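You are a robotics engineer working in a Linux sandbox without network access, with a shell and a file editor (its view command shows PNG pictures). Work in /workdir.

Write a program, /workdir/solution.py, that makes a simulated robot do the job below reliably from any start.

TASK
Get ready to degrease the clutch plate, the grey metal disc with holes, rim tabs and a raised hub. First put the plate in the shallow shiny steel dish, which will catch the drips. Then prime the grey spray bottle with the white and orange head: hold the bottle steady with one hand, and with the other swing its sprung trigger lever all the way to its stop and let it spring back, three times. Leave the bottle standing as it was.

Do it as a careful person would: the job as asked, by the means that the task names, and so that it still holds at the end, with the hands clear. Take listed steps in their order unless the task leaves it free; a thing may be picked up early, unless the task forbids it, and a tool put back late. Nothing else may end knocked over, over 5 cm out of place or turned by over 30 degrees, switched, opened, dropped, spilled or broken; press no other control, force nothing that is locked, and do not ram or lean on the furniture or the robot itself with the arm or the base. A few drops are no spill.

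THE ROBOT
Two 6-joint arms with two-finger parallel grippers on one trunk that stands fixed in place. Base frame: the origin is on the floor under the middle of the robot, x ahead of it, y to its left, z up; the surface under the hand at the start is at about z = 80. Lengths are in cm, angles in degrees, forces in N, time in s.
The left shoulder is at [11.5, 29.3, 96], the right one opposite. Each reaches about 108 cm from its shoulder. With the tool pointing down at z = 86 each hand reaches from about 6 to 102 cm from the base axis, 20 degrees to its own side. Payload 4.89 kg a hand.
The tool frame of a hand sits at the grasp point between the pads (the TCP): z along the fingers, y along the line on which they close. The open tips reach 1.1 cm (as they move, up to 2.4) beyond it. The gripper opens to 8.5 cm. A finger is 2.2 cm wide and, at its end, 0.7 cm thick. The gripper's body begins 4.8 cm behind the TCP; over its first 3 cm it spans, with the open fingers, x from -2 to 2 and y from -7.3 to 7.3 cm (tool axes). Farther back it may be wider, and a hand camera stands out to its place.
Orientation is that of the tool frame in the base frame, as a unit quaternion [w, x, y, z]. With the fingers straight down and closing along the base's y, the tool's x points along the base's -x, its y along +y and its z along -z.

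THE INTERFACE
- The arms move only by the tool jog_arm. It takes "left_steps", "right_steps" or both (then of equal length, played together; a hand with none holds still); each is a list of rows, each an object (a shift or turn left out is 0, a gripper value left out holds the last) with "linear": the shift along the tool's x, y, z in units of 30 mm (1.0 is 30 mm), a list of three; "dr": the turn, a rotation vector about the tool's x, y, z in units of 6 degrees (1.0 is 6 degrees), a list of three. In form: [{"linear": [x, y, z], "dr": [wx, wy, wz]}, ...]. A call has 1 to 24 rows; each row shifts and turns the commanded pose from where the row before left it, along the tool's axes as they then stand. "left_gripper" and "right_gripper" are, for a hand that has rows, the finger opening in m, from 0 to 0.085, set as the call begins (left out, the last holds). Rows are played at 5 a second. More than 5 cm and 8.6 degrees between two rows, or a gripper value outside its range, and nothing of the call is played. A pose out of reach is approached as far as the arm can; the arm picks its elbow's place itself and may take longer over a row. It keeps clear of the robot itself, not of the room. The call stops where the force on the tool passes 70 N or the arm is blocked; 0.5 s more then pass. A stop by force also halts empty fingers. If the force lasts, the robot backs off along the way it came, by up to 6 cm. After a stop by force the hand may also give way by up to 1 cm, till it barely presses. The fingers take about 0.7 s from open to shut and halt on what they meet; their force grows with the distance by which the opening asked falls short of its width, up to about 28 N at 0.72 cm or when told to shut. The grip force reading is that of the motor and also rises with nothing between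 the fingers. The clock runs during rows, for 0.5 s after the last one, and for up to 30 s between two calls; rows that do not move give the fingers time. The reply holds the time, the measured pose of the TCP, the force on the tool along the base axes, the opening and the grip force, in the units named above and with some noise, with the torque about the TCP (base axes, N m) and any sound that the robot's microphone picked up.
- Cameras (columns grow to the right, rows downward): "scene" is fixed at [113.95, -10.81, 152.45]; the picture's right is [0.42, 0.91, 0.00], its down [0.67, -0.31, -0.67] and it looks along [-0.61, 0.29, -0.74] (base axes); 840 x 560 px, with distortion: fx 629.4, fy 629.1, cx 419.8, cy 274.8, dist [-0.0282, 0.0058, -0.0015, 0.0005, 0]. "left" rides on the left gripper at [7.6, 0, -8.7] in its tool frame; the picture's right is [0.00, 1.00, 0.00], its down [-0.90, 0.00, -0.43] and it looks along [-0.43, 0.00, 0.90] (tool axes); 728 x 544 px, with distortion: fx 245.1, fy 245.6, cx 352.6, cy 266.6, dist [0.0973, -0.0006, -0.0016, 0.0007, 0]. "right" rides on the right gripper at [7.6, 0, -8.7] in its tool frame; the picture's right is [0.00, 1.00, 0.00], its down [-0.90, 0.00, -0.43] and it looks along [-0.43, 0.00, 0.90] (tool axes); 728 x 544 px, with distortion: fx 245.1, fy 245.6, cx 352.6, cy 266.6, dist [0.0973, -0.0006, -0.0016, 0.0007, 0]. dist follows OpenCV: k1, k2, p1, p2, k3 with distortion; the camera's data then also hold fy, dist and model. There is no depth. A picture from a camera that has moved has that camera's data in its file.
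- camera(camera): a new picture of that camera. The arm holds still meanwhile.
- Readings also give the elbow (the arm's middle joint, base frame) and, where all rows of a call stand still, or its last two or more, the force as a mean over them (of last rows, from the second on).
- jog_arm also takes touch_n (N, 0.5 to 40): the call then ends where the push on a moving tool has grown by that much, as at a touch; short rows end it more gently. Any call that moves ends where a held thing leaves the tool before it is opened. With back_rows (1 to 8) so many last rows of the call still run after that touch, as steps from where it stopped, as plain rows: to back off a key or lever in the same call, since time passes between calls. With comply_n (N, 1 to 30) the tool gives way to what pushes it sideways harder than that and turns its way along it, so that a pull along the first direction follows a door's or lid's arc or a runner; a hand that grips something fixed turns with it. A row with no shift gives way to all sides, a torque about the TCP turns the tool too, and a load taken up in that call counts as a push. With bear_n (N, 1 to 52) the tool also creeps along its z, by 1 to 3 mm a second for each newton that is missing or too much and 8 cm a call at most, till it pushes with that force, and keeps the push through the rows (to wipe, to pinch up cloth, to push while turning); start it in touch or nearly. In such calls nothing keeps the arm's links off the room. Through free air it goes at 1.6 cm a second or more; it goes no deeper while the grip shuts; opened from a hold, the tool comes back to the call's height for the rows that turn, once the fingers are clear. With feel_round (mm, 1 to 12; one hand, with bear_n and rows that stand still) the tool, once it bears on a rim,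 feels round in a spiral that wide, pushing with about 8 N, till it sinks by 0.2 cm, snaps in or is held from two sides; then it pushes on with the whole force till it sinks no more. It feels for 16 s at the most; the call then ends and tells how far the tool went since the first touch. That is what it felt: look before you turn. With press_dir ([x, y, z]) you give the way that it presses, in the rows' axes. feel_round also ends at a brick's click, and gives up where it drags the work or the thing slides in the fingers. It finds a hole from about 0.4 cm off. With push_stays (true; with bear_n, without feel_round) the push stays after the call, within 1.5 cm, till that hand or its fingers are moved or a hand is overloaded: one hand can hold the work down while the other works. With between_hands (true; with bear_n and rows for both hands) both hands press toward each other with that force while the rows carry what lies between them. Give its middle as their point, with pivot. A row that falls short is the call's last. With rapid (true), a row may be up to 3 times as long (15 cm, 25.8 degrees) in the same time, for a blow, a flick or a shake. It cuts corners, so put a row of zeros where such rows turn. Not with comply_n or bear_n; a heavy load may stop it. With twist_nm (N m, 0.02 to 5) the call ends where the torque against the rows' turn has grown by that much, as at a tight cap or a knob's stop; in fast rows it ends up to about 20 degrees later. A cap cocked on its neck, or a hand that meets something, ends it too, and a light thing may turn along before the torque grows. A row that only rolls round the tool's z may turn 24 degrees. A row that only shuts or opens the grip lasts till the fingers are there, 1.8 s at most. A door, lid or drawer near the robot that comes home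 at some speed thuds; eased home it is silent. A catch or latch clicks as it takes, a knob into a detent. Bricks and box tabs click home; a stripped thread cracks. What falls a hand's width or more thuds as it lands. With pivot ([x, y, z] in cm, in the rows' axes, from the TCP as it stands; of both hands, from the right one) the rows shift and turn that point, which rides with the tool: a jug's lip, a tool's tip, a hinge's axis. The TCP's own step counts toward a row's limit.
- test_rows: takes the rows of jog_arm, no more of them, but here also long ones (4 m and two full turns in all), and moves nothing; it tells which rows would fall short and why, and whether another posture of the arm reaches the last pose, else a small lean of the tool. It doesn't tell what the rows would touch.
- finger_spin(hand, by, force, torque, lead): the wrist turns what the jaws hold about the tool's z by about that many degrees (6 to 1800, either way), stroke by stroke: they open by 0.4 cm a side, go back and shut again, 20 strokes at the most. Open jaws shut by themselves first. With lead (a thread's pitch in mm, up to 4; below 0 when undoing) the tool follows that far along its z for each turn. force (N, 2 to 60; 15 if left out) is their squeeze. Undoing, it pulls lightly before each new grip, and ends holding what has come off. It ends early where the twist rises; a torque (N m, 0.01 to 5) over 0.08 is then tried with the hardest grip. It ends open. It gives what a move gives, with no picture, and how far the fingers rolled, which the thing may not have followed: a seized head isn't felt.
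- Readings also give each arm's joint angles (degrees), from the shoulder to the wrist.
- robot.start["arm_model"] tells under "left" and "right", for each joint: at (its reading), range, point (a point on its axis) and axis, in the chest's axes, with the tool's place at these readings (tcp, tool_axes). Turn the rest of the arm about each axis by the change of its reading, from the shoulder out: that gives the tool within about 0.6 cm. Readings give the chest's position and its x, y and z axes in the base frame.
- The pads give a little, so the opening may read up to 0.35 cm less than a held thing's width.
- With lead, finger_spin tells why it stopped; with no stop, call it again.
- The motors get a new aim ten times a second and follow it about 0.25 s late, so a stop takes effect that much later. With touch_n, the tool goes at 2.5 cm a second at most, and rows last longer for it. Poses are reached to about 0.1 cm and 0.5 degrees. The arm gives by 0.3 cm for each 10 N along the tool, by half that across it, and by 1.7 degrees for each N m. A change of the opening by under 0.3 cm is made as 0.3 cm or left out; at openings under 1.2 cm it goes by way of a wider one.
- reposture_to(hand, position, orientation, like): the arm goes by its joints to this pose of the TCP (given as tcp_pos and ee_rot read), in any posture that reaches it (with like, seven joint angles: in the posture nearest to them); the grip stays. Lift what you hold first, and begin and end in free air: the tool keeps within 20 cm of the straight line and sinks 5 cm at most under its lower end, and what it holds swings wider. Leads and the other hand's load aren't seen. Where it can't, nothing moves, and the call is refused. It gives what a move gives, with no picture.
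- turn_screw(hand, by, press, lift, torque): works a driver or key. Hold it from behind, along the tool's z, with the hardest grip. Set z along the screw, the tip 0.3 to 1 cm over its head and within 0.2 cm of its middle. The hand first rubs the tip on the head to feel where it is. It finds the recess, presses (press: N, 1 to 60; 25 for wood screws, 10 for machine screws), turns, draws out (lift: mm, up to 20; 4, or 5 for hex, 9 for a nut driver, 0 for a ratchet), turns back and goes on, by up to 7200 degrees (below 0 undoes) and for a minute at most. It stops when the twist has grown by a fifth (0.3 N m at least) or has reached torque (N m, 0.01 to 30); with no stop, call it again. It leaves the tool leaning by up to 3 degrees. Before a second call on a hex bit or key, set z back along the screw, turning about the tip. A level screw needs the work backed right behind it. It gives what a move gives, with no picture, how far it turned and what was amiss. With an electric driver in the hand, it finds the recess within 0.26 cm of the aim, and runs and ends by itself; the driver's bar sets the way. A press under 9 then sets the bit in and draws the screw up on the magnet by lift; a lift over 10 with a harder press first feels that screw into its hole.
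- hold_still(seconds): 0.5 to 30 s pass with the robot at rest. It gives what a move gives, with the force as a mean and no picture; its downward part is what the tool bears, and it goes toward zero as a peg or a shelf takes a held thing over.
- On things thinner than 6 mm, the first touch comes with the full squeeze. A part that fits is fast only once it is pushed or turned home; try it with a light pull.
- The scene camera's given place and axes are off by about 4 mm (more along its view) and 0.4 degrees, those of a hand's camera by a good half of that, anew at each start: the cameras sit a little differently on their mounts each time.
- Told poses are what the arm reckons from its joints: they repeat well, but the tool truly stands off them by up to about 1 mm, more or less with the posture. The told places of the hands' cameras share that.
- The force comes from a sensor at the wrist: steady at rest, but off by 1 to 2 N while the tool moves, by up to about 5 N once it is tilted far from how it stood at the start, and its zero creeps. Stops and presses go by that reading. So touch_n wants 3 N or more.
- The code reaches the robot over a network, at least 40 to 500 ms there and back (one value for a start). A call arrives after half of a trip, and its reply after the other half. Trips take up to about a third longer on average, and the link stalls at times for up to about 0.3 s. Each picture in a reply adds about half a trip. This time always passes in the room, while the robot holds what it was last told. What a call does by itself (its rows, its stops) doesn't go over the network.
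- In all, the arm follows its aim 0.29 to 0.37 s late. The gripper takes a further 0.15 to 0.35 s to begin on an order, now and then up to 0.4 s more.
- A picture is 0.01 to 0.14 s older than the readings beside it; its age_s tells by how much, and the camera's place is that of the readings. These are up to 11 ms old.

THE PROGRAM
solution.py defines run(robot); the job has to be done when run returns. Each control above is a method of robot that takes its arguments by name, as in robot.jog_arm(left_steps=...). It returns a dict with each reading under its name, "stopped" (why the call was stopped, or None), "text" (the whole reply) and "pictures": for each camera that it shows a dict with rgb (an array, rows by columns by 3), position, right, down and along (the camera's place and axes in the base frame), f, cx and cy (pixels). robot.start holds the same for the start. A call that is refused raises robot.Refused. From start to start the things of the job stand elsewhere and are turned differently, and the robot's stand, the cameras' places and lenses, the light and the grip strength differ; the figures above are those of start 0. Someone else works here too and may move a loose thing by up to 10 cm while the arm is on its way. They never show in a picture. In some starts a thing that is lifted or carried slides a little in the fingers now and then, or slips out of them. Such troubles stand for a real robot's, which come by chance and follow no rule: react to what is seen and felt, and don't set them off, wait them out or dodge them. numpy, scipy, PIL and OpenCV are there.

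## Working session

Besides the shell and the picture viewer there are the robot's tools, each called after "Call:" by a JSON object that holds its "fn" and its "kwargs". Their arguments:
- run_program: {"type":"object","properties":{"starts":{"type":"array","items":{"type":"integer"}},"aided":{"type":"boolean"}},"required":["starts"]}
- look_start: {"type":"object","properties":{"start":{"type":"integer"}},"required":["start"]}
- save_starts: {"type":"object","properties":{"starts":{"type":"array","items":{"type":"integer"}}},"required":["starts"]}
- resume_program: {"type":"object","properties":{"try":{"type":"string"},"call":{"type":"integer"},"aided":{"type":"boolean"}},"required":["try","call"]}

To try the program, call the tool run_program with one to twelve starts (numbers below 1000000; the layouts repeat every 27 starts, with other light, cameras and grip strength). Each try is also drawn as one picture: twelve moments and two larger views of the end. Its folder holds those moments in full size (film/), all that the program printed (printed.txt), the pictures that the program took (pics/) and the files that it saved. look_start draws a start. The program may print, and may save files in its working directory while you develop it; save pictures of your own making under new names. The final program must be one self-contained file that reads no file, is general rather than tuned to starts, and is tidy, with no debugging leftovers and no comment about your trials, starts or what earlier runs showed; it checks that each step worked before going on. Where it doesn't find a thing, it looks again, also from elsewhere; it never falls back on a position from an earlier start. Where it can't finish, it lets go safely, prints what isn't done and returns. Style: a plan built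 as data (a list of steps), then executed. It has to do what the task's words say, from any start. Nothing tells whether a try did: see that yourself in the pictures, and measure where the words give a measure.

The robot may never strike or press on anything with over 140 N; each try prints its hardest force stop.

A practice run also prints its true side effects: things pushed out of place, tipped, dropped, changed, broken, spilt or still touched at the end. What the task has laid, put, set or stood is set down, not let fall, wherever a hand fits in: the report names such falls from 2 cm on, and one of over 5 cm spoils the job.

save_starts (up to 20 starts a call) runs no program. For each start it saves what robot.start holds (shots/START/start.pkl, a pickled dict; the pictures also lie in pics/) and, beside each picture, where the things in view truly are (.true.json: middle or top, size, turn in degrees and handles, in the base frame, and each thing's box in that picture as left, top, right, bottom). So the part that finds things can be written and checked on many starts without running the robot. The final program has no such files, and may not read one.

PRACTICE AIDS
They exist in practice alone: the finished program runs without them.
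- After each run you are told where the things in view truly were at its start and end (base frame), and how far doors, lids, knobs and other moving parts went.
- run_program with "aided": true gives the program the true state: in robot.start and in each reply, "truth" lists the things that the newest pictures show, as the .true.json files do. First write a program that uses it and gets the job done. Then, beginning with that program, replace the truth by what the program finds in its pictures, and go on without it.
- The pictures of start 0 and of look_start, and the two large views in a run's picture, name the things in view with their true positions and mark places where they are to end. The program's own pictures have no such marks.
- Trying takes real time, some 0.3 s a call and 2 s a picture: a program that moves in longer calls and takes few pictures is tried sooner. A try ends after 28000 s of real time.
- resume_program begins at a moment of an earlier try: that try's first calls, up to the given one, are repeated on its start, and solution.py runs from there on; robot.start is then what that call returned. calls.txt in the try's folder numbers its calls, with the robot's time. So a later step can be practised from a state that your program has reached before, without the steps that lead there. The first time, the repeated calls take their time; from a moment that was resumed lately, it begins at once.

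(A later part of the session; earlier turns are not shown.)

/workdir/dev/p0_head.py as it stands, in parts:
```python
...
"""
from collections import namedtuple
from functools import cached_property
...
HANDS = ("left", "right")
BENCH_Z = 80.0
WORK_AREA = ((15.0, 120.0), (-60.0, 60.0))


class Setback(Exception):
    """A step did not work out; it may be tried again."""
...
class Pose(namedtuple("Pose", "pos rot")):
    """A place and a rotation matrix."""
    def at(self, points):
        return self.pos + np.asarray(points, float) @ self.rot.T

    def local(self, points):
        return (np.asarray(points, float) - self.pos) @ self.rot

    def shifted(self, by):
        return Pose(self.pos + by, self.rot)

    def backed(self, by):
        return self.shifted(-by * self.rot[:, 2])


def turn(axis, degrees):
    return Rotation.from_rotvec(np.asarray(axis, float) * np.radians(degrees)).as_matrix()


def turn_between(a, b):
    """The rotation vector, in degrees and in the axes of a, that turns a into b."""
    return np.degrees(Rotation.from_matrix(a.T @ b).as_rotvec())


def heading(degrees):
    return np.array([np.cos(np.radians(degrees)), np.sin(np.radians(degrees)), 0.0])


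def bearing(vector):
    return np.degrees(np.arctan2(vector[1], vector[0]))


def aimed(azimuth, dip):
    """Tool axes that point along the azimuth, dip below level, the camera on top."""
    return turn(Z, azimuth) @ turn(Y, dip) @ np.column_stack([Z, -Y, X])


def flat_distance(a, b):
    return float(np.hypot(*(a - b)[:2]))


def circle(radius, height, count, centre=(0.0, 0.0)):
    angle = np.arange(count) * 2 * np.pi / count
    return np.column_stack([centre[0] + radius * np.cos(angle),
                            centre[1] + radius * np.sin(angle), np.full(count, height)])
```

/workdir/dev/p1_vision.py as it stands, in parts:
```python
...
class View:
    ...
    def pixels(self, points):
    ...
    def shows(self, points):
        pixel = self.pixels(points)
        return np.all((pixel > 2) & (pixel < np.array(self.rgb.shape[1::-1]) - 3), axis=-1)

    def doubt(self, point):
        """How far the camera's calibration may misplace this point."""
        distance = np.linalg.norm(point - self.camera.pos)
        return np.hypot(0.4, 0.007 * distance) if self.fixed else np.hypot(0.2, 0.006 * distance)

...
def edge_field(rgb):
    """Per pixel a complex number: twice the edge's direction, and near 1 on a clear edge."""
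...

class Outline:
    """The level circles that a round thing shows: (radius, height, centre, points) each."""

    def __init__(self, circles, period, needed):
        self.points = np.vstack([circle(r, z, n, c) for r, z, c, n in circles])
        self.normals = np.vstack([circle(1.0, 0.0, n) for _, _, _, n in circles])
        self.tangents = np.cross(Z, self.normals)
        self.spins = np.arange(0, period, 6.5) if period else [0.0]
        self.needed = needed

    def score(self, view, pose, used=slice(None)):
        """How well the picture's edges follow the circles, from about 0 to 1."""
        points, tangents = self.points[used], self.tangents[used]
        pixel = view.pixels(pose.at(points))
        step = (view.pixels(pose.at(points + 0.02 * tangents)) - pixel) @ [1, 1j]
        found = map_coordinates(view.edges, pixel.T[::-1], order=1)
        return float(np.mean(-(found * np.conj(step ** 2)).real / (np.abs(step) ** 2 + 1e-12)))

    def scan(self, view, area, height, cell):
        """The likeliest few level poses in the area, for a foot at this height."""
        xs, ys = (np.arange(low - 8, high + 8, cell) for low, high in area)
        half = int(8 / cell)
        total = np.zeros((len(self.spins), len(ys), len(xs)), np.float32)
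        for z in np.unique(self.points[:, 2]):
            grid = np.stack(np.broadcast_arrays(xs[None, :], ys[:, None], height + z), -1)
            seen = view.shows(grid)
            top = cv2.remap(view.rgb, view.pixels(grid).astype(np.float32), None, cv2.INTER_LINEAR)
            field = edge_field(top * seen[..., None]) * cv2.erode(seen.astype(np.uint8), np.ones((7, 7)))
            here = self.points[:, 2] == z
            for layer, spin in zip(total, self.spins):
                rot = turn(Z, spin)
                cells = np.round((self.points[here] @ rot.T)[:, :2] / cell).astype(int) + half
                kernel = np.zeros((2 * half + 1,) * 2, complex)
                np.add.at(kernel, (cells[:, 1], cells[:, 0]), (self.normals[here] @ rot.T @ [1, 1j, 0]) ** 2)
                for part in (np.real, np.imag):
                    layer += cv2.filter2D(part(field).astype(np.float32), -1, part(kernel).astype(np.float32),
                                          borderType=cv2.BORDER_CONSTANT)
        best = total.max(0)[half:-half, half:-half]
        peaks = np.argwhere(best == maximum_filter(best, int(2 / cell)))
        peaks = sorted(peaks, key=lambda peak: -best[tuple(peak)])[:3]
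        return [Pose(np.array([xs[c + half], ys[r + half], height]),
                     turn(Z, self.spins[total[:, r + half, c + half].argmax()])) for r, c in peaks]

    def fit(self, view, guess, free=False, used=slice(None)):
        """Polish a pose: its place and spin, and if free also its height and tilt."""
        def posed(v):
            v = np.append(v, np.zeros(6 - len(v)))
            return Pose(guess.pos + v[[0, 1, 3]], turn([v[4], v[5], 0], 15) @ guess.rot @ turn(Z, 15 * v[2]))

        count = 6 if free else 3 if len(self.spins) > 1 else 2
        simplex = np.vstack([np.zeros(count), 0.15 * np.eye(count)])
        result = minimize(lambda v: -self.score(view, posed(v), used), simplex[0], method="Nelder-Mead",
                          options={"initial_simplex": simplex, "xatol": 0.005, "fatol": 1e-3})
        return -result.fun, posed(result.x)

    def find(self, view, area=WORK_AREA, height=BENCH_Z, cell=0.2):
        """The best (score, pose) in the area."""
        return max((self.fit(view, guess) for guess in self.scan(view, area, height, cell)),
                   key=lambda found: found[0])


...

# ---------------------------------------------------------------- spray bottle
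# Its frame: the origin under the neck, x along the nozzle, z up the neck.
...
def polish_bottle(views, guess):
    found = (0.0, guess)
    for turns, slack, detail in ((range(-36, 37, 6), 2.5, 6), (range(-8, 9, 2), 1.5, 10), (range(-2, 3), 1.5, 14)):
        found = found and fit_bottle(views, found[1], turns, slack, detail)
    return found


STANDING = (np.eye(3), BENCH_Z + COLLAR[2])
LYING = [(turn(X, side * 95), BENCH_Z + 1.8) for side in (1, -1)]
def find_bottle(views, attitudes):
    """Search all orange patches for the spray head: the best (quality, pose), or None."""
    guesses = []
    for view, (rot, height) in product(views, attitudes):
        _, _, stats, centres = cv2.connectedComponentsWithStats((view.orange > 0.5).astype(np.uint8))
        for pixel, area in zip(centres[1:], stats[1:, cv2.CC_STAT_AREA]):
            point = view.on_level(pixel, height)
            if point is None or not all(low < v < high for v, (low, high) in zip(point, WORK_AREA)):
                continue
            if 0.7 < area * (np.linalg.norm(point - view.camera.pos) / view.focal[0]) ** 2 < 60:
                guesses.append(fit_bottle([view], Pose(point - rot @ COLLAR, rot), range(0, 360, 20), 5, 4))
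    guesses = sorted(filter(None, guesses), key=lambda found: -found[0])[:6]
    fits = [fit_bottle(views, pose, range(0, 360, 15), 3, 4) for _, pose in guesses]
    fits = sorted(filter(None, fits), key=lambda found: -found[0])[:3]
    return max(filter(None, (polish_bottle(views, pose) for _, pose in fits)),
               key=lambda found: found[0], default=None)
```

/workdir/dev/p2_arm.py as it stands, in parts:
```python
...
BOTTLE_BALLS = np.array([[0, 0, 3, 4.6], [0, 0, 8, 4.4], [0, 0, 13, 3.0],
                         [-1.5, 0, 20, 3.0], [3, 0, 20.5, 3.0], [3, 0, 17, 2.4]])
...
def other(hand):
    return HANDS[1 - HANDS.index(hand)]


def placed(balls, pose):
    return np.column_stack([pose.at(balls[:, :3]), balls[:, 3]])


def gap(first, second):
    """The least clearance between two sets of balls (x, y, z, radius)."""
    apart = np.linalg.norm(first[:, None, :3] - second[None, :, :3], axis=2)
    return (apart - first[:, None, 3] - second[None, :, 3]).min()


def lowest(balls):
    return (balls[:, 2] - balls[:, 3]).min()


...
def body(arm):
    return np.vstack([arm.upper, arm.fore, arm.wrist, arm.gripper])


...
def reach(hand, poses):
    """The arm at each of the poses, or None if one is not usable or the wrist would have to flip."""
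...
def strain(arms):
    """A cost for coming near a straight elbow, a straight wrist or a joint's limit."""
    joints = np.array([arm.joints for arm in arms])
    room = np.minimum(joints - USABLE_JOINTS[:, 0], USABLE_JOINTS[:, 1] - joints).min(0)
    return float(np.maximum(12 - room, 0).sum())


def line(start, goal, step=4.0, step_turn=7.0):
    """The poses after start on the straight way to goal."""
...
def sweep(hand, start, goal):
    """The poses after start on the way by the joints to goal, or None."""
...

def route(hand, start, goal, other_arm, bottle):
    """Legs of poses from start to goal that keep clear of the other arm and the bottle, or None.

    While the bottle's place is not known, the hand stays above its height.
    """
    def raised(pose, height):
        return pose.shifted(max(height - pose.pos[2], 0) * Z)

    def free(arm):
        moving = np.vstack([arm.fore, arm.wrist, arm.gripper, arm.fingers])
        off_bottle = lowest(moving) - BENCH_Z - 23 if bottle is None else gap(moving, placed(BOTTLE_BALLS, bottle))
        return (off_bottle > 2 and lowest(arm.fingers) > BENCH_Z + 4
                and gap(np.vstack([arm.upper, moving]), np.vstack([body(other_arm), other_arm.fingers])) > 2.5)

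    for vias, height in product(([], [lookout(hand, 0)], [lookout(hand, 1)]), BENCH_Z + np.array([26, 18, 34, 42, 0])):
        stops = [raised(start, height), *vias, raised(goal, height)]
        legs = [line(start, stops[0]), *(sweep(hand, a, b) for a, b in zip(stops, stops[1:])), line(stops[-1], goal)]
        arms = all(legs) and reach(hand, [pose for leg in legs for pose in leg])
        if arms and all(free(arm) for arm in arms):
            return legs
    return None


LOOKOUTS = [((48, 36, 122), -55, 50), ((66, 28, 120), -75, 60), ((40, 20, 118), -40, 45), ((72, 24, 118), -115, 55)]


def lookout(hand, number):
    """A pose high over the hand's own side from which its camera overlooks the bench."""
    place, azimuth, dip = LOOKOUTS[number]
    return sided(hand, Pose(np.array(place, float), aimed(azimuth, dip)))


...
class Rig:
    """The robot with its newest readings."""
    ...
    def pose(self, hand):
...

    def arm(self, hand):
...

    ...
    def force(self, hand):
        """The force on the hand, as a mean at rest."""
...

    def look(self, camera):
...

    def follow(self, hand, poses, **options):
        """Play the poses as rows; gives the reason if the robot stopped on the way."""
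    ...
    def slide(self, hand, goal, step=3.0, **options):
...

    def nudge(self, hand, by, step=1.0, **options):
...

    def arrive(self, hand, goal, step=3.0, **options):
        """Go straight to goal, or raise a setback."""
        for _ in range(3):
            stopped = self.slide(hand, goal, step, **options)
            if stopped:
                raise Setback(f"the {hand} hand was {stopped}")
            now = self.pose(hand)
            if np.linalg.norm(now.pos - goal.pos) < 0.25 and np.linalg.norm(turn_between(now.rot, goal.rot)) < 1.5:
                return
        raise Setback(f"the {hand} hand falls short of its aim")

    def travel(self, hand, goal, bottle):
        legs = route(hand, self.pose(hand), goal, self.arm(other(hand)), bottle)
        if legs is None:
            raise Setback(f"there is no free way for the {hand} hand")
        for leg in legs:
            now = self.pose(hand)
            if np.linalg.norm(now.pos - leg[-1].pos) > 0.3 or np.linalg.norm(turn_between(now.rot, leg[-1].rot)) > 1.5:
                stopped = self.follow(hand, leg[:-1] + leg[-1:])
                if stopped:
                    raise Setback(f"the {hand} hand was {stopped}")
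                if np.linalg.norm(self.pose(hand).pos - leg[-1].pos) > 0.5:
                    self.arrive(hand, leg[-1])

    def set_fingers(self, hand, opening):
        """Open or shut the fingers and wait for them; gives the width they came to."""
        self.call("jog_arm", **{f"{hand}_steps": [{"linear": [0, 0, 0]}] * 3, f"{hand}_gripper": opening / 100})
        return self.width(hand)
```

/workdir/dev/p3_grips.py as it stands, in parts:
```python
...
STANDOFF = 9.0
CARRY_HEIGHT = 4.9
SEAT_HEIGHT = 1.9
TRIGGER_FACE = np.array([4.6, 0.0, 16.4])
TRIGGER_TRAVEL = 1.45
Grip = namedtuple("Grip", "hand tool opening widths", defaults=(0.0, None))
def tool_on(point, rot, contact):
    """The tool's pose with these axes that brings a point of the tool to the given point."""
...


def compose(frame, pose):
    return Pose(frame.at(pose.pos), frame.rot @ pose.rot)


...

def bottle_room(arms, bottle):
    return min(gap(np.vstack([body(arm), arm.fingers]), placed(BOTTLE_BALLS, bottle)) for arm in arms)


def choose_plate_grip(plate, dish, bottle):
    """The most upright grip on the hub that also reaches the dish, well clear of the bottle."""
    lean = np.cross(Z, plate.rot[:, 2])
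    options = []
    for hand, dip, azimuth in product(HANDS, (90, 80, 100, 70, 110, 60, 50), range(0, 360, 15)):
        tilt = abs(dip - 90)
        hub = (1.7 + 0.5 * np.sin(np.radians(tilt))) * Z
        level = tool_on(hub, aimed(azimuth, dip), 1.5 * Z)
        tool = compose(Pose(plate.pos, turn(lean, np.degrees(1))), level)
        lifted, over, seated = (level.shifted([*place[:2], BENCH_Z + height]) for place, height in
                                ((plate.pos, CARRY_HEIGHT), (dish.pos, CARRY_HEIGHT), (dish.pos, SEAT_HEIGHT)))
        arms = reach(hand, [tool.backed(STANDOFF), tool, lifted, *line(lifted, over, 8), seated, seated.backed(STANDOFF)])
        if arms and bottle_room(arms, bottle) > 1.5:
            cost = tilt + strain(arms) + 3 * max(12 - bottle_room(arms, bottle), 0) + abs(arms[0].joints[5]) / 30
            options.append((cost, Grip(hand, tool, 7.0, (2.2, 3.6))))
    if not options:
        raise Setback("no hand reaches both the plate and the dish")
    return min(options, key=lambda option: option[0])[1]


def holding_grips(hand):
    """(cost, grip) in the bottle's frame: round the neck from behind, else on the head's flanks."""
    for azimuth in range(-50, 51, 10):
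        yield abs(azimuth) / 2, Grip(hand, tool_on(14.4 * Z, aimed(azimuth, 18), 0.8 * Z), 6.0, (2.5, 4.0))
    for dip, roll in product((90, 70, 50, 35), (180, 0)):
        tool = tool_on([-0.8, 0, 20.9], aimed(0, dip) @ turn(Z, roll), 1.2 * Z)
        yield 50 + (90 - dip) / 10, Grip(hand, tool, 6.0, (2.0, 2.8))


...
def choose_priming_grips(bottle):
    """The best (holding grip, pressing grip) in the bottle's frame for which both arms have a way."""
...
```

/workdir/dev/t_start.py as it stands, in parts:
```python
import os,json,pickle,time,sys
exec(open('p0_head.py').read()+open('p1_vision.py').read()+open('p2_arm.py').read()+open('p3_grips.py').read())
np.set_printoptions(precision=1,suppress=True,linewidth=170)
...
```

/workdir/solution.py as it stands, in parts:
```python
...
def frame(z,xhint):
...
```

```bash
cd /workdir/dev; python - <<'EOF'
import re
s=open('p0_head.py').read()
s=s.replace('''BENCH_Z = 80.0
WORK_AREA = ((15.0, 120.0), (-60.0, 60.0))
''','''BENCH_Z = 80.0
WORK_CENTRE, WORK_EXTENT = np.array([68.0, 0.0, BENCH_Z]), 55.0
''')
s=s.replace('''def turn(axis, degrees):''','''def level(place, height=0.0):
    """An unturned pose over the place, this high above the bench."""
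    return Pose(np.array([place[0], place[1], BENCH_Z + height]), np.eye(3))


def compose(frame, pose):
    return Pose(frame.at(pose.pos), frame.rot @ pose.rot)


def relative(frame, pose):
    return Pose(frame.local(pose.pos), frame.rot.T @ pose.rot)


def tilt(pose):
    return float(np.degrees(np.arccos(np.clip(pose.rot[2, 2], -1, 1))))


def unspun(pose):
    """The pose with its lean alone."""
    return Pose(pose.pos, turn(heading(bearing(pose.rot[:, 2]) + 90), tilt(pose)))


def turn(axis, degrees):''')
open('p0_head.py','w').write(s)

s=open('p1_vision.py').read()
a=s.index('class Outline:'); b=s.index('# ---------------------------------------------------------------- spray bottle')
s=s[:a]+'''class Outline:
    """The circles that a round thing shows: (radius, height, centre, points) each."""

    def __init__(self, circles, period=0):
        self.points = np.vstack([circle(r, z, n, c) for r, z, c, n in circles])
        self.normals = np.vstack([circle(1.0, 0.0, n) for _, _, _, n in circles])
        self.tangents = np.cross(Z, self.normals)
        self.spins = np.arange(0, period, 6.5) if period else [0.0]

    def score(self, view, pose):
        """How well the picture's edges follow the circles, from about 0 to 1."""
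        pixel = view.pixels(pose.at(self.points))
        step = (view.pixels(pose.at(self.points + 0.02 * self.tangents)) - pixel) @ [1, 1j]
        found = map_coordinates(view.edges, pixel.T[::-1], order=1)
        return float(np.mean(-(found * np.conj(step ** 2)).real / (np.abs(step) ** 2 + 1e-12)))

    def scan(self, view, around, extent, cell=0.2):
        """The likeliest few poses in the plane of the given one, up to extent away from it."""
        half = int(8 / cell)
        marks = np.arange(-extent - 8, extent + 8, cell)
        total = np.zeros((len(self.spins), len(marks), len(marks)), np.float32)
        for z in np.unique(self.points[:, 2]):
            grid = around.at(np.stack(np.broadcast_arrays(marks[None, :], marks[:, None], z), -1))
            seen = view.shows(grid)
            top = cv2.remap(view.rgb, view.pixels(grid).astype(np.float32), None, cv2.INTER_LINEAR)
            field = edge_field(top * seen[..., None]) * cv2.erode(seen.astype(np.uint8), np.ones((7, 7)))
            here = self.points[:, 2] == z
            for layer, spin in zip(total, self.spins):
                rot = turn(Z, spin)
                cells = np.round((self.points[here] @ rot.T)[:, :2] / cell).astype(int) + half
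                kernel = np.zeros((2 * half + 1,) * 2, complex)
                np.add.at(kernel, (cells[:, 1], cells[:, 0]), (self.normals[here] @ rot.T @ [1, 1j, 0]) ** 2)
                for part in (np.real, np.imag):
                    layer += cv2.filter2D(part(field).astype(np.float32), -1, part(kernel).astype(np.float32),
                                          borderType=cv2.BORDER_CONSTANT)
        best = total.max(0)[half:-half, half:-half]
        peaks = np.argwhere(best == maximum_filter(best, int(2 / cell)))
        peaks = np.array(sorted(peaks, key=lambda peak: -best[tuple(peak)])[:3]) + half
        return [compose(around, Pose(np.array([marks[c], marks[r], 0]), turn(Z, self.spins[total[:, r, c].argmax()])))
                for r, c in peaks]

    def fit(self, view, guess, freedom):
        """Polish a pose by the shifts (0 to 2) and turns (3 to 5) that are free: (score, pose)."""
        def posed(values):
            change = np.zeros(6)
            change[freedom] = values
            return compose(guess, Pose(change[:3], turn(change[3:], 15)))

        simplex = np.vstack([np.zeros(len(freedom)), 0.15 * np.eye(len(freedom))])
        result = minimize(lambda values: -self.score(view, posed(values)), simplex[0], method="Nelder-Mead",
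                          options={"initial_simplex": simplex, "xatol": 0.005, "fatol": 1e-3})
        return -result.fun, posed(result.x)

    def find(self, view, planes, extent):
        """The best (score, pose) in any of the planes."""
        freedom = [0, 1, 5] if len(self.spins) > 1 else [0, 1]
        return best_of(self.fit(view, guess, freedom) for plane in planes for guess in self.scan(view, plane, extent))


def best_of(findings):
    return max(findings, key=lambda found: found[0], default=(0.0, None))


PLATE = Outline([(5.7, 0.3, (0, 0), 72)] + [(0.6, 0.3, 3.75 * heading(k * 360 / 7), 16) for k in range(7)], 360 / 7)
DISH = Outline([(7.3, 4.15, (0, 0), 120), (6.1, 1.3, (0, 0), 80)])
RIM = Outline([(7.3, 4.15, (0, 0), 120)])
SURE = 0.38
SEAT_HEIGHT = 1.9


def find_plate(view, near, extent):
    """The plate flat on the bench or in the dish: (score, pose)."""
    return PLATE.find(view, [level(near), level(near, SEAT_HEIGHT)], extent)


def find_leaning_plate(view, near, extent):
    """The plate propped on something, such as the dish's rim: (score, pose)."""
    planes = [Pose(level(near, 2.8).pos, turn(heading(way), lean)) for way, lean in product(range(0, 360, 45), (12, 26))]
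    return best_of(PLATE.fit(view, PLATE.find(view, [plane], extent)[1], range(6)) for plane in planes)


'''+s[b:]
s=s.replace('''if point is None or not all(low < v < high for v, (low, high) in zip(point, WORK_AREA)):''','''if point is None or np.abs(point - WORK_CENTRE).max() > WORK_EXTENT:''')
s=s.replace('''    return max(filter(None, (polish_bottle(views, pose) for _, pose in fits)),
               key=lambda found: found[0], default=None)''','''    return best_of(filter(None, (polish_bottle(views, pose) for _, pose in fits)))''')
s=s.replace('"""Search all orange patches for the spray head: the best (quality, pose), or None."""','"""Search all orange patches for the spray head: the best (quality, pose)."""')
open('p1_vision.py','w').write(s)

s=open('p3_grips.py').read()
a=s.index('def compose('); b=s.index('def bottle_room(')
s=s[:a]+s[b:]
s=s.replace('SEAT_HEIGHT = 1.9\n','')
a=s.index('def choose_plate_grip'); b=s.index('def holding_grips')
s=s[:a]+'''def choose_plate_grip(plate, dish, bottle):
    """In the plate's frame, the most upright grip on the hub that also reaches the dish, clear of the bottle."""
    options = []
    for hand, dip, azimuth in product(HANDS, (90, 80, 100, 70, 110, 60, 50), range(0, 360, 15)):
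        lean = abs(dip - 90)
        tool = tool_on((1.7 + 0.5 * np.sin(np.radians(lean))) * Z, aimed(azimuth, dip), 1.5 * Z)
        taken, lifted, over, seated = (compose(frame, tool) for frame in (
            unspun(plate), level(plate.pos, CARRY_HEIGHT), level(dish.pos, CARRY_HEIGHT), level(dish.pos, SEAT_HEIGHT)))
        arms = reach(hand, [taken.backed(STANDOFF), taken, lifted, *line(lifted, over, 8), seated, seated.backed(STANDOFF)])
        if arms and bottle_room(arms, bottle) > 1.5:
            cost = lean + strain(arms) + 3 * max(12 - bottle_room(arms, bottle), 0) + abs(arms[0].joints[5]) / 30
            options.append((cost, Grip(hand, tool, 7.0, (2.2, 3.6))))
    if not options:
        raise Setback("no hand reaches both the plate and the dish")
    return min(options, key=lambda option: option[0])[1]


'''+s[b:]
s=s.replace('0.8 * Z), 6.0, (2.5, 4.0))','0.8 * Z), 7.0, (2.5, 4.0))').replace('Grip(hand, tool, 6.0, (2.0, 2.8))','Grip(hand, tool, 7.0, (2.0, 2.8))')
open('p3_grips.py','w').write(s)

s=open('p2_arm.py').read()
a=s.index('def route('); b=s.index('LOOKOUTS =')
s=s[:a]+'''def route(hand, start, goal, other_arm, bottle):
    """Legs of poses (up, across, down) that keep clear of the other arm and the bottle, or None.

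    With no place given for the bottle, the hand crosses above its height.
    """
    def raised(pose, height):
        return pose.shifted(max(height - pose.pos[2], 0) * Z)

    def room(arm):
        moving = np.vstack([arm.fore, arm.wrist, arm.gripper, arm.fingers])
        off_bottle = lowest(moving) - BENCH_Z - 23 if bottle is None else gap(moving, placed(BOTTLE_BALLS, bottle))
        off_arm = gap(np.vstack([arm.upper, moving]), np.vstack([body(other_arm), other_arm.fingers]))
        return np.array([off_bottle - 2, off_arm - 2.5, lowest(arm.fingers) - BENCH_Z - 4])

    for vias, height in product(([], [lookout(hand, 0)], [lookout(hand, 1)]), BENCH_Z + np.array([29, 34, 18, 42, 0])):
        stops = [raised(start, height), *vias, raised(goal, height)]
        legs = [line(start, stops[0]), *(sweep(hand, a, b) for a, b in zip(stops, stops[1:])), line(stops[-1], goal)]
        arms = all(legs) and reach(hand, [start] + [pose for leg in legs for pose in leg])
        if arms:
            rooms, rise = np.array([room(arm) for arm in arms]), len(legs[0])
            if np.all(rooms[:rise] > np.minimum(rooms[0] - 0.5, 0)) and np.all(rooms[rise:] > 0):
                return legs
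    return None


'''+s[b:]
a=s.index('    def travel('); b=s.index('    def set_fingers(')
s=s[:a]+'''    def way(self, hand, goal, bottle):
        """Legs to the goal: above the bottle's height if that can be done, else round the bottle."""
        ways = (route(hand, self.pose(hand), goal, self.arm(other(hand)), known) for known in (None, bottle))
        legs = next(filter(None, ways), None)
        if legs is None:
            raise Setback(f"there is no free way for the {hand} hand")
        return legs

    def travel(self, hand, legs):
        for leg in legs:
            if not self.is_at(hand, leg[-1]):
                stopped = self.follow(hand, leg)
                if stopped:
                    raise Setback(f"the {hand} hand was {stopped}")
                if np.linalg.norm(self.pose(hand).pos - leg[-1].pos) > 1:
                    self.arrive(hand, leg[-1])

'''+s[b:]
a=s.index('    def arrive('); b=s.index('    def way(')
s=s[:a]+'''    def is_at(self, hand, goal):
        now = self.pose(hand)
        return np.linalg.norm(now.pos - goal.pos) < 0.15 and np.linalg.norm(turn_between(now.rot, goal.rot)) < 1.2

    def arrive(self, hand, goal, step=3.0, **options):
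        """Go straight to goal, or raise a setback."""
        for _ in range(3):
            if self.is_at(hand, goal):
                return
            stopped = self.slide(hand, goal, step, **options)
            if stopped:
                raise Setback(f"the {hand} hand was {stopped}")
        if np.linalg.norm(self.pose(hand).pos - goal.pos) > 0.5:
            raise Setback(f"the {hand} hand falls short of its aim")

'''+s[b:]
s=s.replace('[{"linear": [0, 0, 0]}] * 3','[{"linear": [0, 0, 0]}] * 5')
open('p2_arm.py','w').write(s)
EOF
cat > p4_job.py <<'EOF'


# ---------------------------------------------------------------- what the job knows

CAMERAS = ("scene", *HANDS)
GUARD = 8.0
TOUCH, BEARING_DOWN, AT_STOP = 2.5, 4.0, 15.0
STROKES = 3
MAX_SETBACKS = 10


class Job:
    """Where the things are, what the hands are at, and how far the work has come."""

    def __init__(self, robot):
        self.rig = Rig(robot)
        self.plate = self.dish = self.bottle = None
        self.carry = self.pickup = None
        self.hold = self.press = self.trigger_rest = None
        self.reaching = []
        self.seated = False
        self.strokes = 0


def surest(views, search):
    """The pose that search finds in the view that places it best, or None."""
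    findings = [(view, *search(view)) for view in views]
    findings = [(view.doubt(pose.pos) / score, pose) for view, score, pose in findings if score > SURE]
    return min(findings, key=lambda found: found[0], default=(0.0, None))[1]


def find_things(views):
    """The poses of plate, dish and bottle, each None if no view shows it."""
    dish = surest(views, lambda view: DISH.find(view, [level(WORK_CENTRE)], WORK_EXTENT))
    plate = surest(views, lambda view: find_plate(view, WORK_CENTRE, WORK_EXTENT))
    if plate and not dish:
        dish = surest(views, lambda view: RIM.find(view, [level(plate.pos)], 13))
    if not plate:
        dish = dish or surest(views, lambda view: RIM.find(view, [level(WORK_CENTRE)], WORK_EXTENT))
        plate = dish and surest(views, lambda view: find_leaning_plate(view, dish.pos, 13))
    quality, bottle = find_bottle(views, [STANDING, *LYING])
    return plate, dish, bottle if quality > SURE else None


def sight_plate(job, hand):
    """Look at the plate from close by and correct its pose."""
    view = job.rig.look(hand)
    score, plate = PLATE.fit(view, job.plate, range(6))
    for search in (find_plate, find_leaning_plate):
        if score < SURE:
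            score, plate = PLATE.fit(view, search(view, job.plate.pos, 4)[1], range(6))
    if score < SURE:
        raise Setback("the plate is not where it was")
    job.plate = plate
    return view


def resting(plate):
    """The plate's pose, put flat on the bench or the dish's seat if it is nearly so."""
    for height in (0.0, SEAT_HEIGHT):
        if tilt(plate) < 5 and abs(plate.pos[2] - BENCH_Z - height) < 0.8:
            return level(plate.pos, height)
    return unspun(plate)


def sight_bottle(job, cameras=CAMERAS):
    """Look at the bottle again and correct its pose."""
    found = polish_bottle([job.rig.look(camera) for camera in cameras], job.bottle)
    if not found or found[0] < SURE or flat_distance(found[1].pos, job.bottle.pos) > 2.5:
        raise Setback("the bottle is not where it was")
    job.bottle = found[1]


def close_on(job, grip, thing):
    width = job.rig.set_fingers(grip.hand, 0.0)
    if not grip.widths[0] < width < grip.widths[1]:
        raise Setback(f"the fingers have missed the {thing}")


# ---------------------------------------------------------------- steps: hands and eyes

def let_go(job):
    """Put down what is carried, open what is shut on something, and back the hands out."""
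    rig = job.rig
    if job.carry and rig.width(job.carry.hand) > job.carry.widths[0]:
        with suppress(Setback):
            move_plate(job, job.pickup if flat_distance(job.plate.pos, job.dish.pos) > 1.5 else job.dish.pos)
        touch_down(job)
    job.carry = None
    while job.reaching:
        grip = job.reaching.pop()
        if grip.opening:
            rig.set_fingers(grip.hand, grip.opening)
        rig.slide(grip.hand, rig.pose(grip.hand).backed(STANDOFF), step=1.5, touch_n=2 * GUARD)


def park(job, number=0):
    """Take both hands up to a lookout, the one first that has a free way."""
    rig, waiting = job.rig, list(HANDS)
    for hand in (*HANDS, HANDS[0]):
        if hand in waiting:
            with suppress(Setback):
                rig.travel(hand, rig.way(hand, lookout(hand, number), job.bottle))
                waiting.remove(hand)
    return not waiting


def free_hands(job):
    let_go(job)
    if not park(job):
        raise Setback("a hand has no free way up")


def survey(job):
    """Find the three things, from other lookouts too if need be."""
    found = (None, None, None)
    for number in range(len(LOOKOUTS)):
        park(job, number)
        found = [new or old for new, old in zip(find_things([job.rig.look(camera) for camera in CAMERAS]), found)]
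        if all(found):
            job.plate, job.dish, job.bottle = found
            job.seated = job.seated and flat_distance(job.plate.pos, job.dish.pos) < 3.5
            park(job)
            return
    missing = [name for name, pose in zip(("plate", "dish", "bottle"), found) if not pose]
    raise Setback(f"no camera shows the {' or the '.join(missing)}")


# ---------------------------------------------------------------- steps: the plate

def grip_plate(job):
    rig = job.rig
    grip = choose_plate_grip(job.plate, job.dish, job.bottle)
    rig.set_fingers(grip.hand, grip.opening)
    rig.travel(grip.hand, rig.way(grip.hand, compose(resting(job.plate), grip.tool).backed(STANDOFF), job.bottle))
    sight_plate(job, grip.hand)
    for distance in (STANDOFF, 4.0, 0.0):
        rig.arrive(grip.hand, compose(resting(job.plate), grip.tool).backed(distance), step=0.6, touch_n=GUARD)
        job.reaching = [grip]
        sight_plate(job, grip.hand)
    if flat_distance(compose(resting(job.plate), grip.tool).pos, rig.pose(grip.hand).pos) > 0.8:
        raise Setback("the hub is not between the fingers")
    close_on(job, grip, "hub")
    job.carry, job.pickup = grip, job.plate.pos
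    note_hold(job)


def note_hold(job):
    """See how the plate sits in the fingers."""
    hand = job.carry.hand
    view = sight_plate(job, hand)
    job.carry = job.carry._replace(tool=relative(unspun(job.plate), job.rig.pose(hand)))
    return view


def move_plate(job, place):
    """Bring the held plate, level and at carrying height, over the place."""
    rig, hand = job.rig, job.carry.hand
    held = relative(rig.pose(hand), job.plate)
    goal = compose(level(place, CARRY_HEIGHT), job.carry.tool)
    arms = reach(hand, line(rig.pose(hand), goal))
    if not arms or bottle_room(arms, job.bottle) < 1:
        raise Setback("the plate cannot be carried there with this grip")
    try:
        rig.arrive(hand, goal, step=0.6, touch_n=GUARD)
    finally:
        job.plate = compose(rig.pose(hand), held)
    if rig.width(hand) < job.carry.widths[0]:
        raise Setback("the plate has slipped out")


def lift_plate(job):
    move_plate(job, job.pickup)
    note_hold(job)
    move_plate(job, job.pickup)


def carry_plate(job):
    """Bring the plate up to the dish, then centre it over the rim by the hand's camera."""
    rig = job.rig
    for _ in range(8):
        sight_bottle(job, ("scene", other(job.carry.hand)))
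        view = note_hold(job)
        score, dish = RIM.find(view, [level(job.dish.pos)], 12)
        if score < SURE:
            dish = surest([rig.look("scene"), rig.look(other(job.carry.hand))],
                          lambda far: RIM.find(far, [level(job.dish.pos)], 12))
        job.dish = dish or job.dish
        distance = flat_distance(job.plate.pos, job.dish.pos)
        if distance < 0.2 and tilt(job.plate) < 3 and score > SURE:
            return
        short = 15.0 if distance > 20 else 0.0
        move_plate(job, job.dish.pos + (job.plate.pos - job.dish.pos) * short / max(distance, 1))
    raise Setback("the plate does not come over the middle of the dish")


def touch_down(job):
    """Lower the held plate till it touches; gives the height of its foot above the bench."""
    rig, hand = job.rig, job.carry.hand
    held = relative(rig.pose(hand), job.plate)
    rig.nudge(hand, (BENCH_Z - 0.6 - job.plate.pos[2]) * Z, step=0.2, touch_n=4.0)
    job.plate = compose(rig.pose(hand), held)
    return job.plate.pos[2] - BENCH_Z


def seat_plate(job):
    height = touch_down(job)
    if abs(height - SEAT_HEIGHT) > 1.0:
        raise Setback("the plate has not come down on the dish's floor")
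    hand, job.carry = job.carry.hand, None
    let_go(job)
    view = sight_plate(job, hand)
    score, dish = RIM.find(view, [level(job.dish.pos)], 4)
    if score < SURE or flat_distance(job.plate.pos, dish.pos) > 1.2 or tilt(job.plate) > 8:
        raise Setback("the plate does not lie flat in the dish")
    job.seated = True


# ---------------------------------------------------------------- steps: the bottle

def approach_bottle(job, grip):
    """Bring the hand to its standoff, with a look at the bottle before and after it comes down."""
    rig = job.rig
    rig.set_fingers(grip.hand, grip.opening)
    legs = rig.way(grip.hand, compose(job.bottle, grip.tool).backed(STANDOFF), job.bottle)
    for part in (legs[:-1], legs[-1:]):
        rig.travel(grip.hand, part)
        sight_bottle(job)


def hold_bottle(job):
    rig = job.rig
    job.hold, job.press = choose_priming_grips(job.bottle)
    hand = job.hold.hand
    approach_bottle(job, job.press)
    approach_bottle(job, job.hold)
    for distance in (STANDOFF, 4.5, 0.0):
        rig.arrive(hand, compose(job.bottle, job.hold.tool).backed(distance), step=0.6, touch_n=GUARD)
        job.reaching = [job.hold]
        sight_bottle(job)
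    unloaded = rig.force(hand)[2]
    close_on(job, job.hold, "bottle")
    for _ in range(6):
        if rig.force(hand)[2] - unloaded > BEARING_DOWN:
            return
        rig.nudge(hand, -0.1 * Z)
    raise Setback("the bottle's foot does not bear on the bench")


def trigger_depth(job):
    """How far the pressing hand has gone past the place where the pictures put the trigger."""
    return (job.press.tool.pos - job.bottle.local(job.rig.pose(job.press.hand).pos))[0]


def go_to_depth(job, depth, step=1.0):
    goal = compose(job.bottle, job.press.tool.shifted(-depth * X))
    stopped = job.rig.slide(job.press.hand, goal, step)
    if stopped:
        raise Setback(f"the pressing hand was {stopped}")


def push_till(job, force, unloaded, first, last):
    """Advance in small steps from the first depth on till the push has this force; gives that depth."""
    for depth in np.arange(first, last, 0.2):
        go_to_depth(job, depth, step=0.4)
        if (job.rig.force(job.press.hand) - unloaded) @ job.bottle.rot[:, 0] > force:
            return trigger_depth(job)
    raise Setback("the fingertips have missed the trigger")


def feel_trigger(job):
    rig, hand = job.rig, job.press.hand
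    rig.arrive(hand, compose(job.bottle, job.press.tool).backed(5.0))
    job.reaching = [job.hold, job.press]
    sight_bottle(job, ("scene", hand))
    rig.arrive(hand, compose(job.bottle, job.press.tool.shifted(1.2 * X)), step=0.6, touch_n=GUARD)
    job.unloaded = rig.force(hand)
    job.trigger_rest = push_till(job, TOUCH, job.unloaded, -0.8, 1.2)


def work_trigger(job):
    """Swing the lever to its stop, let it go, and feel that it is back."""
    rig, rest = job.rig, job.trigger_rest
    if not job.hold.widths[0] < rig.width(job.hold.hand) < job.hold.widths[1]:
        raise Setback("the bottle is no longer held")
    stop = push_till(job, AT_STOP, job.unloaded, rest + TRIGGER_TRAVEL - 0.3, rest + TRIGGER_TRAVEL + 1.3)
    go_to_depth(job, rest - 1.2, step=3.0)
    if stop - rest < TRIGGER_TRAVEL - 0.1:
        raise Setback("the trigger was blocked short of its stop")
    job.strokes += 1
    job.unloaded = rig.force(job.press.hand)
    job.trigger_rest = push_till(job, TOUCH, job.unloaded, rest - 0.5, rest + 1.0)


def check_end(job):
    survey(job)
    if not job.seated or tilt(job.bottle) > 10:
        raise Setback("the plate is not in the dish or the bottle does not stand")


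# ---------------------------------------------------------------- the plan

Step = namedtuple("Step", "aim action is_done", defaults=(lambda job: False,))


def is_seated(job):
    return job.seated


def has_strokes(count):
    return lambda job: job.strokes >= count


PLAN = [
    Step("raise the hands", free_hands),
    Step("find the plate, the dish and the bottle", survey),
    Step("grip the plate by its hub", grip_plate, is_seated),
    Step("lift the plate", lift_plate, is_seated),
    Step("carry the plate over the dish", carry_plate, is_seated),
    Step("set the plate down in the dish", seat_plate, is_seated),
    Step("take the hand away from the dish", free_hands),
    Step("hold the bottle steady", hold_bottle, has_strokes(STROKES)),
    Step("feel for the trigger", feel_trigger, has_strokes(STROKES)),
    *(Step(f"work the trigger, stroke {n}", work_trigger, has_strokes(n)) for n in range(1, STROKES + 1)),
    Step("let go of the bottle", free_hands),
    Step("check that the plate lies in the dish and the bottle stands", check_end),
]


def run(robot):
    """Work through the plan; after a setback start over, leaving out what is done."""
    job = Job(robot)
    for _ in range(MAX_SETBACKS + 1):
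        for number, step in enumerate(PLAN):
            try:
                if not step.is_done(job):
                    step.action(job)
            except Setback as setback:
                print(f"Could not {step.aim}: {setback}.")
                break
        else:
            print("Done: the plate lies in the dish, and the bottle is primed and stands.")
            return
    with suppress(Setback):
        free_hands(job)
    print("Not done: " + "; ".join(step.aim for step in PLAN[number:] if not step.is_done(job)) + ".")
EOF
sed -i 's/^from collections import namedtuple/from collections import namedtuple\nfrom contextlib import suppress/' p0_head.py
cat > dbg.py <<'EOF'


# ======== development logging (not part of the final program)
import pickle, sys, time, traceback
np.set_printoptions(precision=2, suppress=True, linewidth=200)
_T = {}
_N = [0]
_SHORT = {'clutch plate': 'P', 'bolt dish': 'D', 'degreaser spray': 'B', 'degreaser spray trigger': 'T'}
_JOB = [None]
def _truth(reply, tag):
    for t in reply.get('truth', []):
        k = _SHORT.get(t['name'])
        if not k: continue
        v = t.get('now') if k == 'T' else (tuple(t['centre']), t.get('yaw') if k == 'B' else 0, t.get('tilt'))
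        old = _T.get(k); _T[k + 'full'] = t
        if k == 'T':
            if old is None or abs(v - old) > 0.5: print('      T %.1f' % v, tag); _T[k] = v
        elif old is None or np.linalg.norm(np.subtract(v[0], old[0])) > 0.25 or abs(v[1] - old[1]) > 1.5 or abs(v[2] - old[2]) > 1.5:
            print('     ', k, v, tag); _T[k] = v
_call = Rig.call
def _logged(self, control, **a):
    r = _call(self, control, **a); _N[0] += 1
    who = sys._getframe(1); names = []
    while who and len(names) < 6: names.append(who.f_code.co_name); who = who.f_back
    tag = '#%d t%.0f %s L%s R%s' % (_N[0], self.readings['time_s'], '<'.join(n for n in names[:4] if not n.startswith(('_', '<'))), self.pose('left').pos.round(1), self.pose('right').pos.round(1))
    if r.get('stopped'): print('   STOP', r['stopped'][:110], tag)
    low = r.get('text', '').lower()
    for word in ('thud', 'click', 'sound', 'heard'):
        if word in low: print('   SOUND', low[max(low.index(word) - 60, 0):low.index(word) + 60].replace('\n', ' '), tag); break
    _truth(r, tag)
    if control == 'camera' and 'truth' in r:
        _LOG.append((_N[0], a['camera'], names[1:4], {k: _T.get(k + 'full') for k in 'PDB'}))
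    return r
Rig.call = _logged
_LOG = []
def _berr(b):
    t = _T.get('Bfull')
    if not t or tilt(b) > 10: return ''
    true = Pose(np.array(t['centre'][:2] + [80]) - 0.95 * heading(t['yaw'] + 180), turn(Z, t['yaw'] + 180))
    return 'err %s %.0f' % (true.local(b.pos)[:2], bearing(true.rot.T @ b.rot[:, 0]))
def _err(k, p):
    t = _T.get(k + 'full')
    return 'err %s' % (p.pos[:2] - t['centre'][:2]) if t else ''
def _wrap(name, after):
    f = globals()[name]
    def g(*a, **k):
        r = f(*a, **k); after(r, *a); return r
    g.__name__ = name; globals()[name] = g
_wrap('polish_bottle', lambda r, v, g: sys._getframe(2).f_code.co_name == 'sight_bottle' and print('   bottle', r and ('q%.2f' % r[0], len(v), str(r[1].pos), round(bearing(r[1].rot[:, 0])), _berr(r[1]))))
_wrap('sight_plate', lambda r, j, h: print('   plate s%.2f' % PLATE.score(r, j.plate), j.plate.pos, 'tilt %.1f' % tilt(j.plate), _err('P', j.plate), 'w', j.rig.width(h)))
_wrap('find_things', lambda r, v: print('   found', [p and p.pos for p in r], r[0] and _err('P', r[0]), r[1] and _err('D', r[1]), r[2] and _berr(r[2])))
_wrap('touch_down', lambda r, j: print('   touch_down %.2f' % r))
_wrap('close_on', lambda r, j, g, t: print('   closed', t, j.rig.width(g.hand), j.rig.readings[g.hand + '_grasp_force']))
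_rimfind = RIM.find
def _rf(view, planes, extent):
    r = _rimfind(view, planes, extent); print('   rim s%.2f' % r[0], r[1].pos, _err('D', r[1])); return r
RIM.find = _rf
_force = Rig.force
def _f(self, hand):
    F = _force(self, hand); j = _JOB[0]
    if j.press and hand == j.press.hand and hasattr(j, 'unloaded') and j.unloaded is not None:
        print('   push depth %.2f F %s' % (trigger_depth(j), j.bottle.rot.T @ (F - j.unloaded)), 'hold', j.bottle.local(self.pose(j.hold.hand).pos), 'T', _T.get('Tfull', {}).get('now'))
    else: print('   force', hand, F)
    return F
Rig.force = _f
def _desc(g):
    z = g.tool.rot[:, 2]; return '%s az%+4.0f dip%3.0f' % (g.hand, bearing(z), np.degrees(np.arcsin(min(1, -z[2]))))
_wrap('choose_plate_grip', lambda r, *a: print('   grip', _desc(r)))
_wrap('choose_priming_grips', lambda r, *a: print('   grips', _desc(r[0]), _desc(r[1])))
def _step(s):
    def act(job):
        _JOB[0] = job; print('==', s.aim, '#%d t%.0f' % (_N[0], job.rig.readings['time_s'])); s.action(job)
    return s._replace(action=act)
PLAN = [_step(s) for s in PLAN]
_run = run
def run(robot):
    _truth(robot.start, 'start')
    try: _run(robot)
    except Exception: traceback.print_exc(file=sys.stdout)
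    print('calls', _N[0], 'cpu %.0f' % time.process_time())
    if _LOG: pickle.dump(_LOG, open('log.pkl', 'wb'))
EOF
cat > mk.sh <<'EOF'
#!/bin/bash
cd /workdir/dev
cat p0_head.py p1_vision.py p2_arm.py p3_grips.py p4_job.py > final.py
if [ "$1" = final ]; then cp final.py ../solution.py; else cat final.py dbg.py > ../solution.py; fi
python -c "import runpy; runpy.run_path('../solution.py')" && wc -l ../solution.py
EOF
chmod +x mk.sh; ./mk.sh
cat > t_park.py <<'EOF'
import os,json,pickle,time,sys
exec(open('final.py').read())
class R: pass
for s in sorted(map(int,os.listdir('../shots'))):
    d=pickle.load(open(f'../shots/{s}/start.pkl','rb'))
    r=R(); r.start=d; rig=Rig(r); t0=time.time()
    a=route('left',rig.pose('left'),lookout('left',0),rig.arm('right'),None)
    b=route('right',rig.pose('right'),lookout('right',0),reach('left',[lookout('left',0)])[0],None)
    print(s,a and [len(l) for l in a],b and [len(l) for l in b],'%.1f'%(time.time()-t0),end=' | ')
EOF
python t_park.py
```

```text
1117 ../solution.py
0 [1, 19, 1] [1, 19, 1] 0.1 | 1 [2, 19, 1] [1, 19, 1] 0.1 | 2 [2, 19, 1] [1, 19, 1] 0.1 | 3 [1, 19, 1] [1, 19, 1] 0.1 | 4 [1, 19, 1] [2, 19, 1] 0.0 | 5 [2, 19, 1] [2, 19, 1] 0.1 | 6 [1, 19, 1] [1, 19, 1] 0.1 | 7 [1, 19, 1] [2, 19, 1] 0.1 | 8 [1, 19, 1] [1, 19, 1] 0.1 | 9 [1, 19, 1] [1, 19, 1] 0.1 | 10 [1, 19, 1] [2, 19, 1] 0.1 | 11 [1, 19, 1] [2, 19, 1] 0.1 | 12 [1, 19, 1] [1, 19, 1] 0.1 | 13 [1, 19, 1] [2, 19, 1] 0.1 | 14 [2, 19, 1] [1, 19, 1] 0.1 | 15 [1, 19, 1] [1, 19, 1] 0.1 | 16 [2, 19, 1] [2, 19, 1] 0.1 | 17 [2, 19, 1] [2, 19, 1] 0.1 | 18 [2, 19, 1] [1, 19, 1] 0.1 | 19 [2, 19, 1] [1, 19, 1] 0.1 | 20 [1, 19, 1] [1, 19, 1] 0.1 | 21 [1, 19, 1] [1, 19, 1] 0.1 | 22 [1, 19, 1] [2, 19, 1] 0.1 | 23 [2, 19, 1] [1, 19, 1] 0.1 | 24 [1, 19, 1] [1, 19, 1] 0.1 | 25 [1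, 19, 1] [1, 19, 1] 0.1 | 26 [1, 19, 1] [1, 19, 1] 0.1 | 27 [2, 19, 1] [2, 19, 1] 0.1 | 28 [2, 19, 1] [2, 19, 1] 0.1 | 29 [2, 19, 1] [1, 19, 1] 0.1 | 30 [2, 19, 1] [2, 19, 1] 0.1 | 31 [1, 19, 1] [1, 19, 1] 0.1 | 32 [1, 20, 1] [1, 19, 1] 0.1 | 33 [1, 19, 1] [2, 19, 1] 0.1 | 34 [1, 19, 1] [1, 19, 1] 0.1 | 35 [1, 19, 1] [2, 19, 1] 0.1 | 36 [1, 19, 1] [1, 19, 1] 0.1 | 37 [1, 19, 1] [1, 19, 1] 0.1 | 38 [1, 19, 1] [1, 19, 1] 0.1 | 39 [1, 19, 1] [1, 19, 1] 0.1 | 40 [1, 19, 1] [1, 19, 1] 0.1 | 41 [1, 19, 1] [1, 19, 1] 0.1 | 42 [2, 19, 1] [2, 19, 1] 0.1 | 46 [1, 19, 1] [2, 19, 1] 0.1 | 73 [1, 19, 1] [1, 19, 1] 0.1 | 100 [1, 19, 1] [2, 19, 1] 0.1 | 127 [1, 19, 1] [1, 19, 1] 0.1 | 
```

Call:
{"fn": "run_program", "kwargs": {"starts": [0], "aided": true}}

```text
start 0: the program ran to its end; ended at 278 s after 184 calls; force stops 0; side effects: none; picture: runs/008_start0/film.png
truly, at the start (base frame, cm): clutch plate middle [83.9, 15.3, 81.7], turned -91.0 degrees; bolt dish middle [63.1, 22.5, 82.1], turned 91.0 degrees; degreaser spray middle [48.4, 7.1, 91.2], turned -133.0 degrees; degreaser spray trigger middle [50.5, 9.4, 98.0], turned to -0.0 degrees (shut 0.0, open 20.0); charging cable middle [63.4, 53.8, 81.9]; taped parcel middle [72.4, 54.4, 82.5], turned -90.0 degrees; large USB plug middle [47.3, 67.6, 80.3], turned 79.0 degrees; small USB plug middle [68.1, 70.7, 80.3], turned 163.0 degrees
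truly, at the end (base frame, cm): clutch plate middle [63.1, 22.5, 83.6], turned -91.0 degrees; bolt dish middle [63.1, 22.5, 82.1], turned 91.0 degrees; degreaser spray middle [48.2, 7.2, 91.2], turned -131.0 degrees; degreaser spray trigger middle [50.2, 9.5, 98.0], turned to -0.0 degrees (shut 0.0, open 20.0)
truly, parts that move: degreaser spray trigger turns from 0 (shut) to 20 (open) degrees: -0 at the start, -0 to 20 on the way, -0 at the end
] T -0.0
   push depth 0.31 F [ 2.85  0.28 -0.2 ] hold [-0.73 -0.27 14.69] T -0.0
== work the trigger, stroke 3 #148 t220
   SOUND  0.0, 0.0001], [0.0, 1.0, 0.0], [-0.0001, 0.0, 1.0]] heard: click #149 t221 follow<slide<go_to_depth<push_till L[51.8 11.1 96.4] R[47.4  5.9 94.7]
      T 10.9 #149 t221 follow<slide<go_to_depth<push_till L[51.8 11.1 96.4] R[47.4  5.9 94.7]
   push depth 1.31 F [ 7.16  0.12 -0.1 ] hold [-0.91 -0.26 14.72] T 10.9
      B ((48.1, 7.0, 91.3), -131.0, 1) #151 t224 follow<slide<go_to_depth<push_till L[51.6 10.9 96.4] R[47.4  5.8 94.7]
      T 14.6 #151 t224 follow<slide<go_to_depth<push_till L[51.6 10.9 96.4] R[47.4  5.8 94.7]
   push depth 1.66 F [8.24 0.56 0.6 ] hold [-0.98 -0.29 14.73] T 14.6
      T 17.1 #153 t226 follow<slide<go_to_depth<push_till L[51.4 10.7 96.4] R[47.3  5.8 94.7]
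   push depth 1.89 F [ 9.34 -0.21 -0.2 ] hold [-1.01 -0.28 14.74] T 17.2
      T 19.0 #155 t229 follow<slide<go_to_depth<push_till L[51.3 10.6 96.4] R[47.3  5.8 94.7]
   push depth 2.00 F [ 8.98 -1.6   0.2 ] hold [-1.01 -0.21 14.76] T 19.0
      T 20.0 #157 t232 follow<slide<go_to_depth<push_till L[51.2 10.5 96.4] R[47.3  5.7 94.8]
   push depth 2.20 F [11.97  0.15 -0.2 ] hold [-1.11 -0.3  14.76] T 20.0
   push depth 2.33 F [14.59  0.09 -0.3 ] hold [-1.2  -0.28 14.79] T 20.0
      B ((47.9, 6.8, 91.4), -131.0, 3) #161 t237 follow<slide<go_to_depth<push_till L[51.  10.3 96.5] R[47.1  5.6 94.8]
   push depth 2.51 F [18.44 -0.75  0.1 ] hold [-1.3  -0.23 14.82] T 20.0
      B ((48.2, 7.2, 91.2), -131.0, 0) #163 t240 follow<slide<go_to_depth<work_trigger L[52.8 12.3 96.4] R[47.5  6.1 94.7]
      T -0.0 #163 t240 follow<slide<go_to_depth<work_trigger L[52.8 12.3 96.4] R[47.5  6.1 94.7]
   push depth -0.25 F [-0.21  0.08 -0.3 ] hold [-0.7  -0.2  14.71] T -0.0
   push depth -0.23 F [0.29 0.13 0.  ] hold [-0.7  -0.2  14.71] T -0.0
   push depth 0.08 F [ 0.77 -0.25  0.  ] hold [-0.7  -0.2  14.71] T -0.0
   push depth 0.18 F [ 0.7  -0.18  0.3 ] hold [-0.7  -0.21 14.71] T -0.0
   push depth 0.35 F [2.34 0.09 0.3 ] hold [-0.71 -0.22 14.72] T -0.0
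   push depth 0.50 F [ 5.58 -1.71  0.  ] hold [-0.83 -0.2  14.73] T 0.3
== let go of the bottle #174 t254
== check that the plate lies in the dish and the bottle stands #181 t277
   found [array([62.88, 22.23, 81.9 ]), array([62.63, 21.94, 80.  ]), array([47.7 ,  6.45, 80.  ])] err [-0.22 -0.27] err [-0.47 -0.56] err [ 0.05 -0.11] 1
Done: the plate lies in the dish, and the bottle is primed and stands.
calls 184 cpu 24
```

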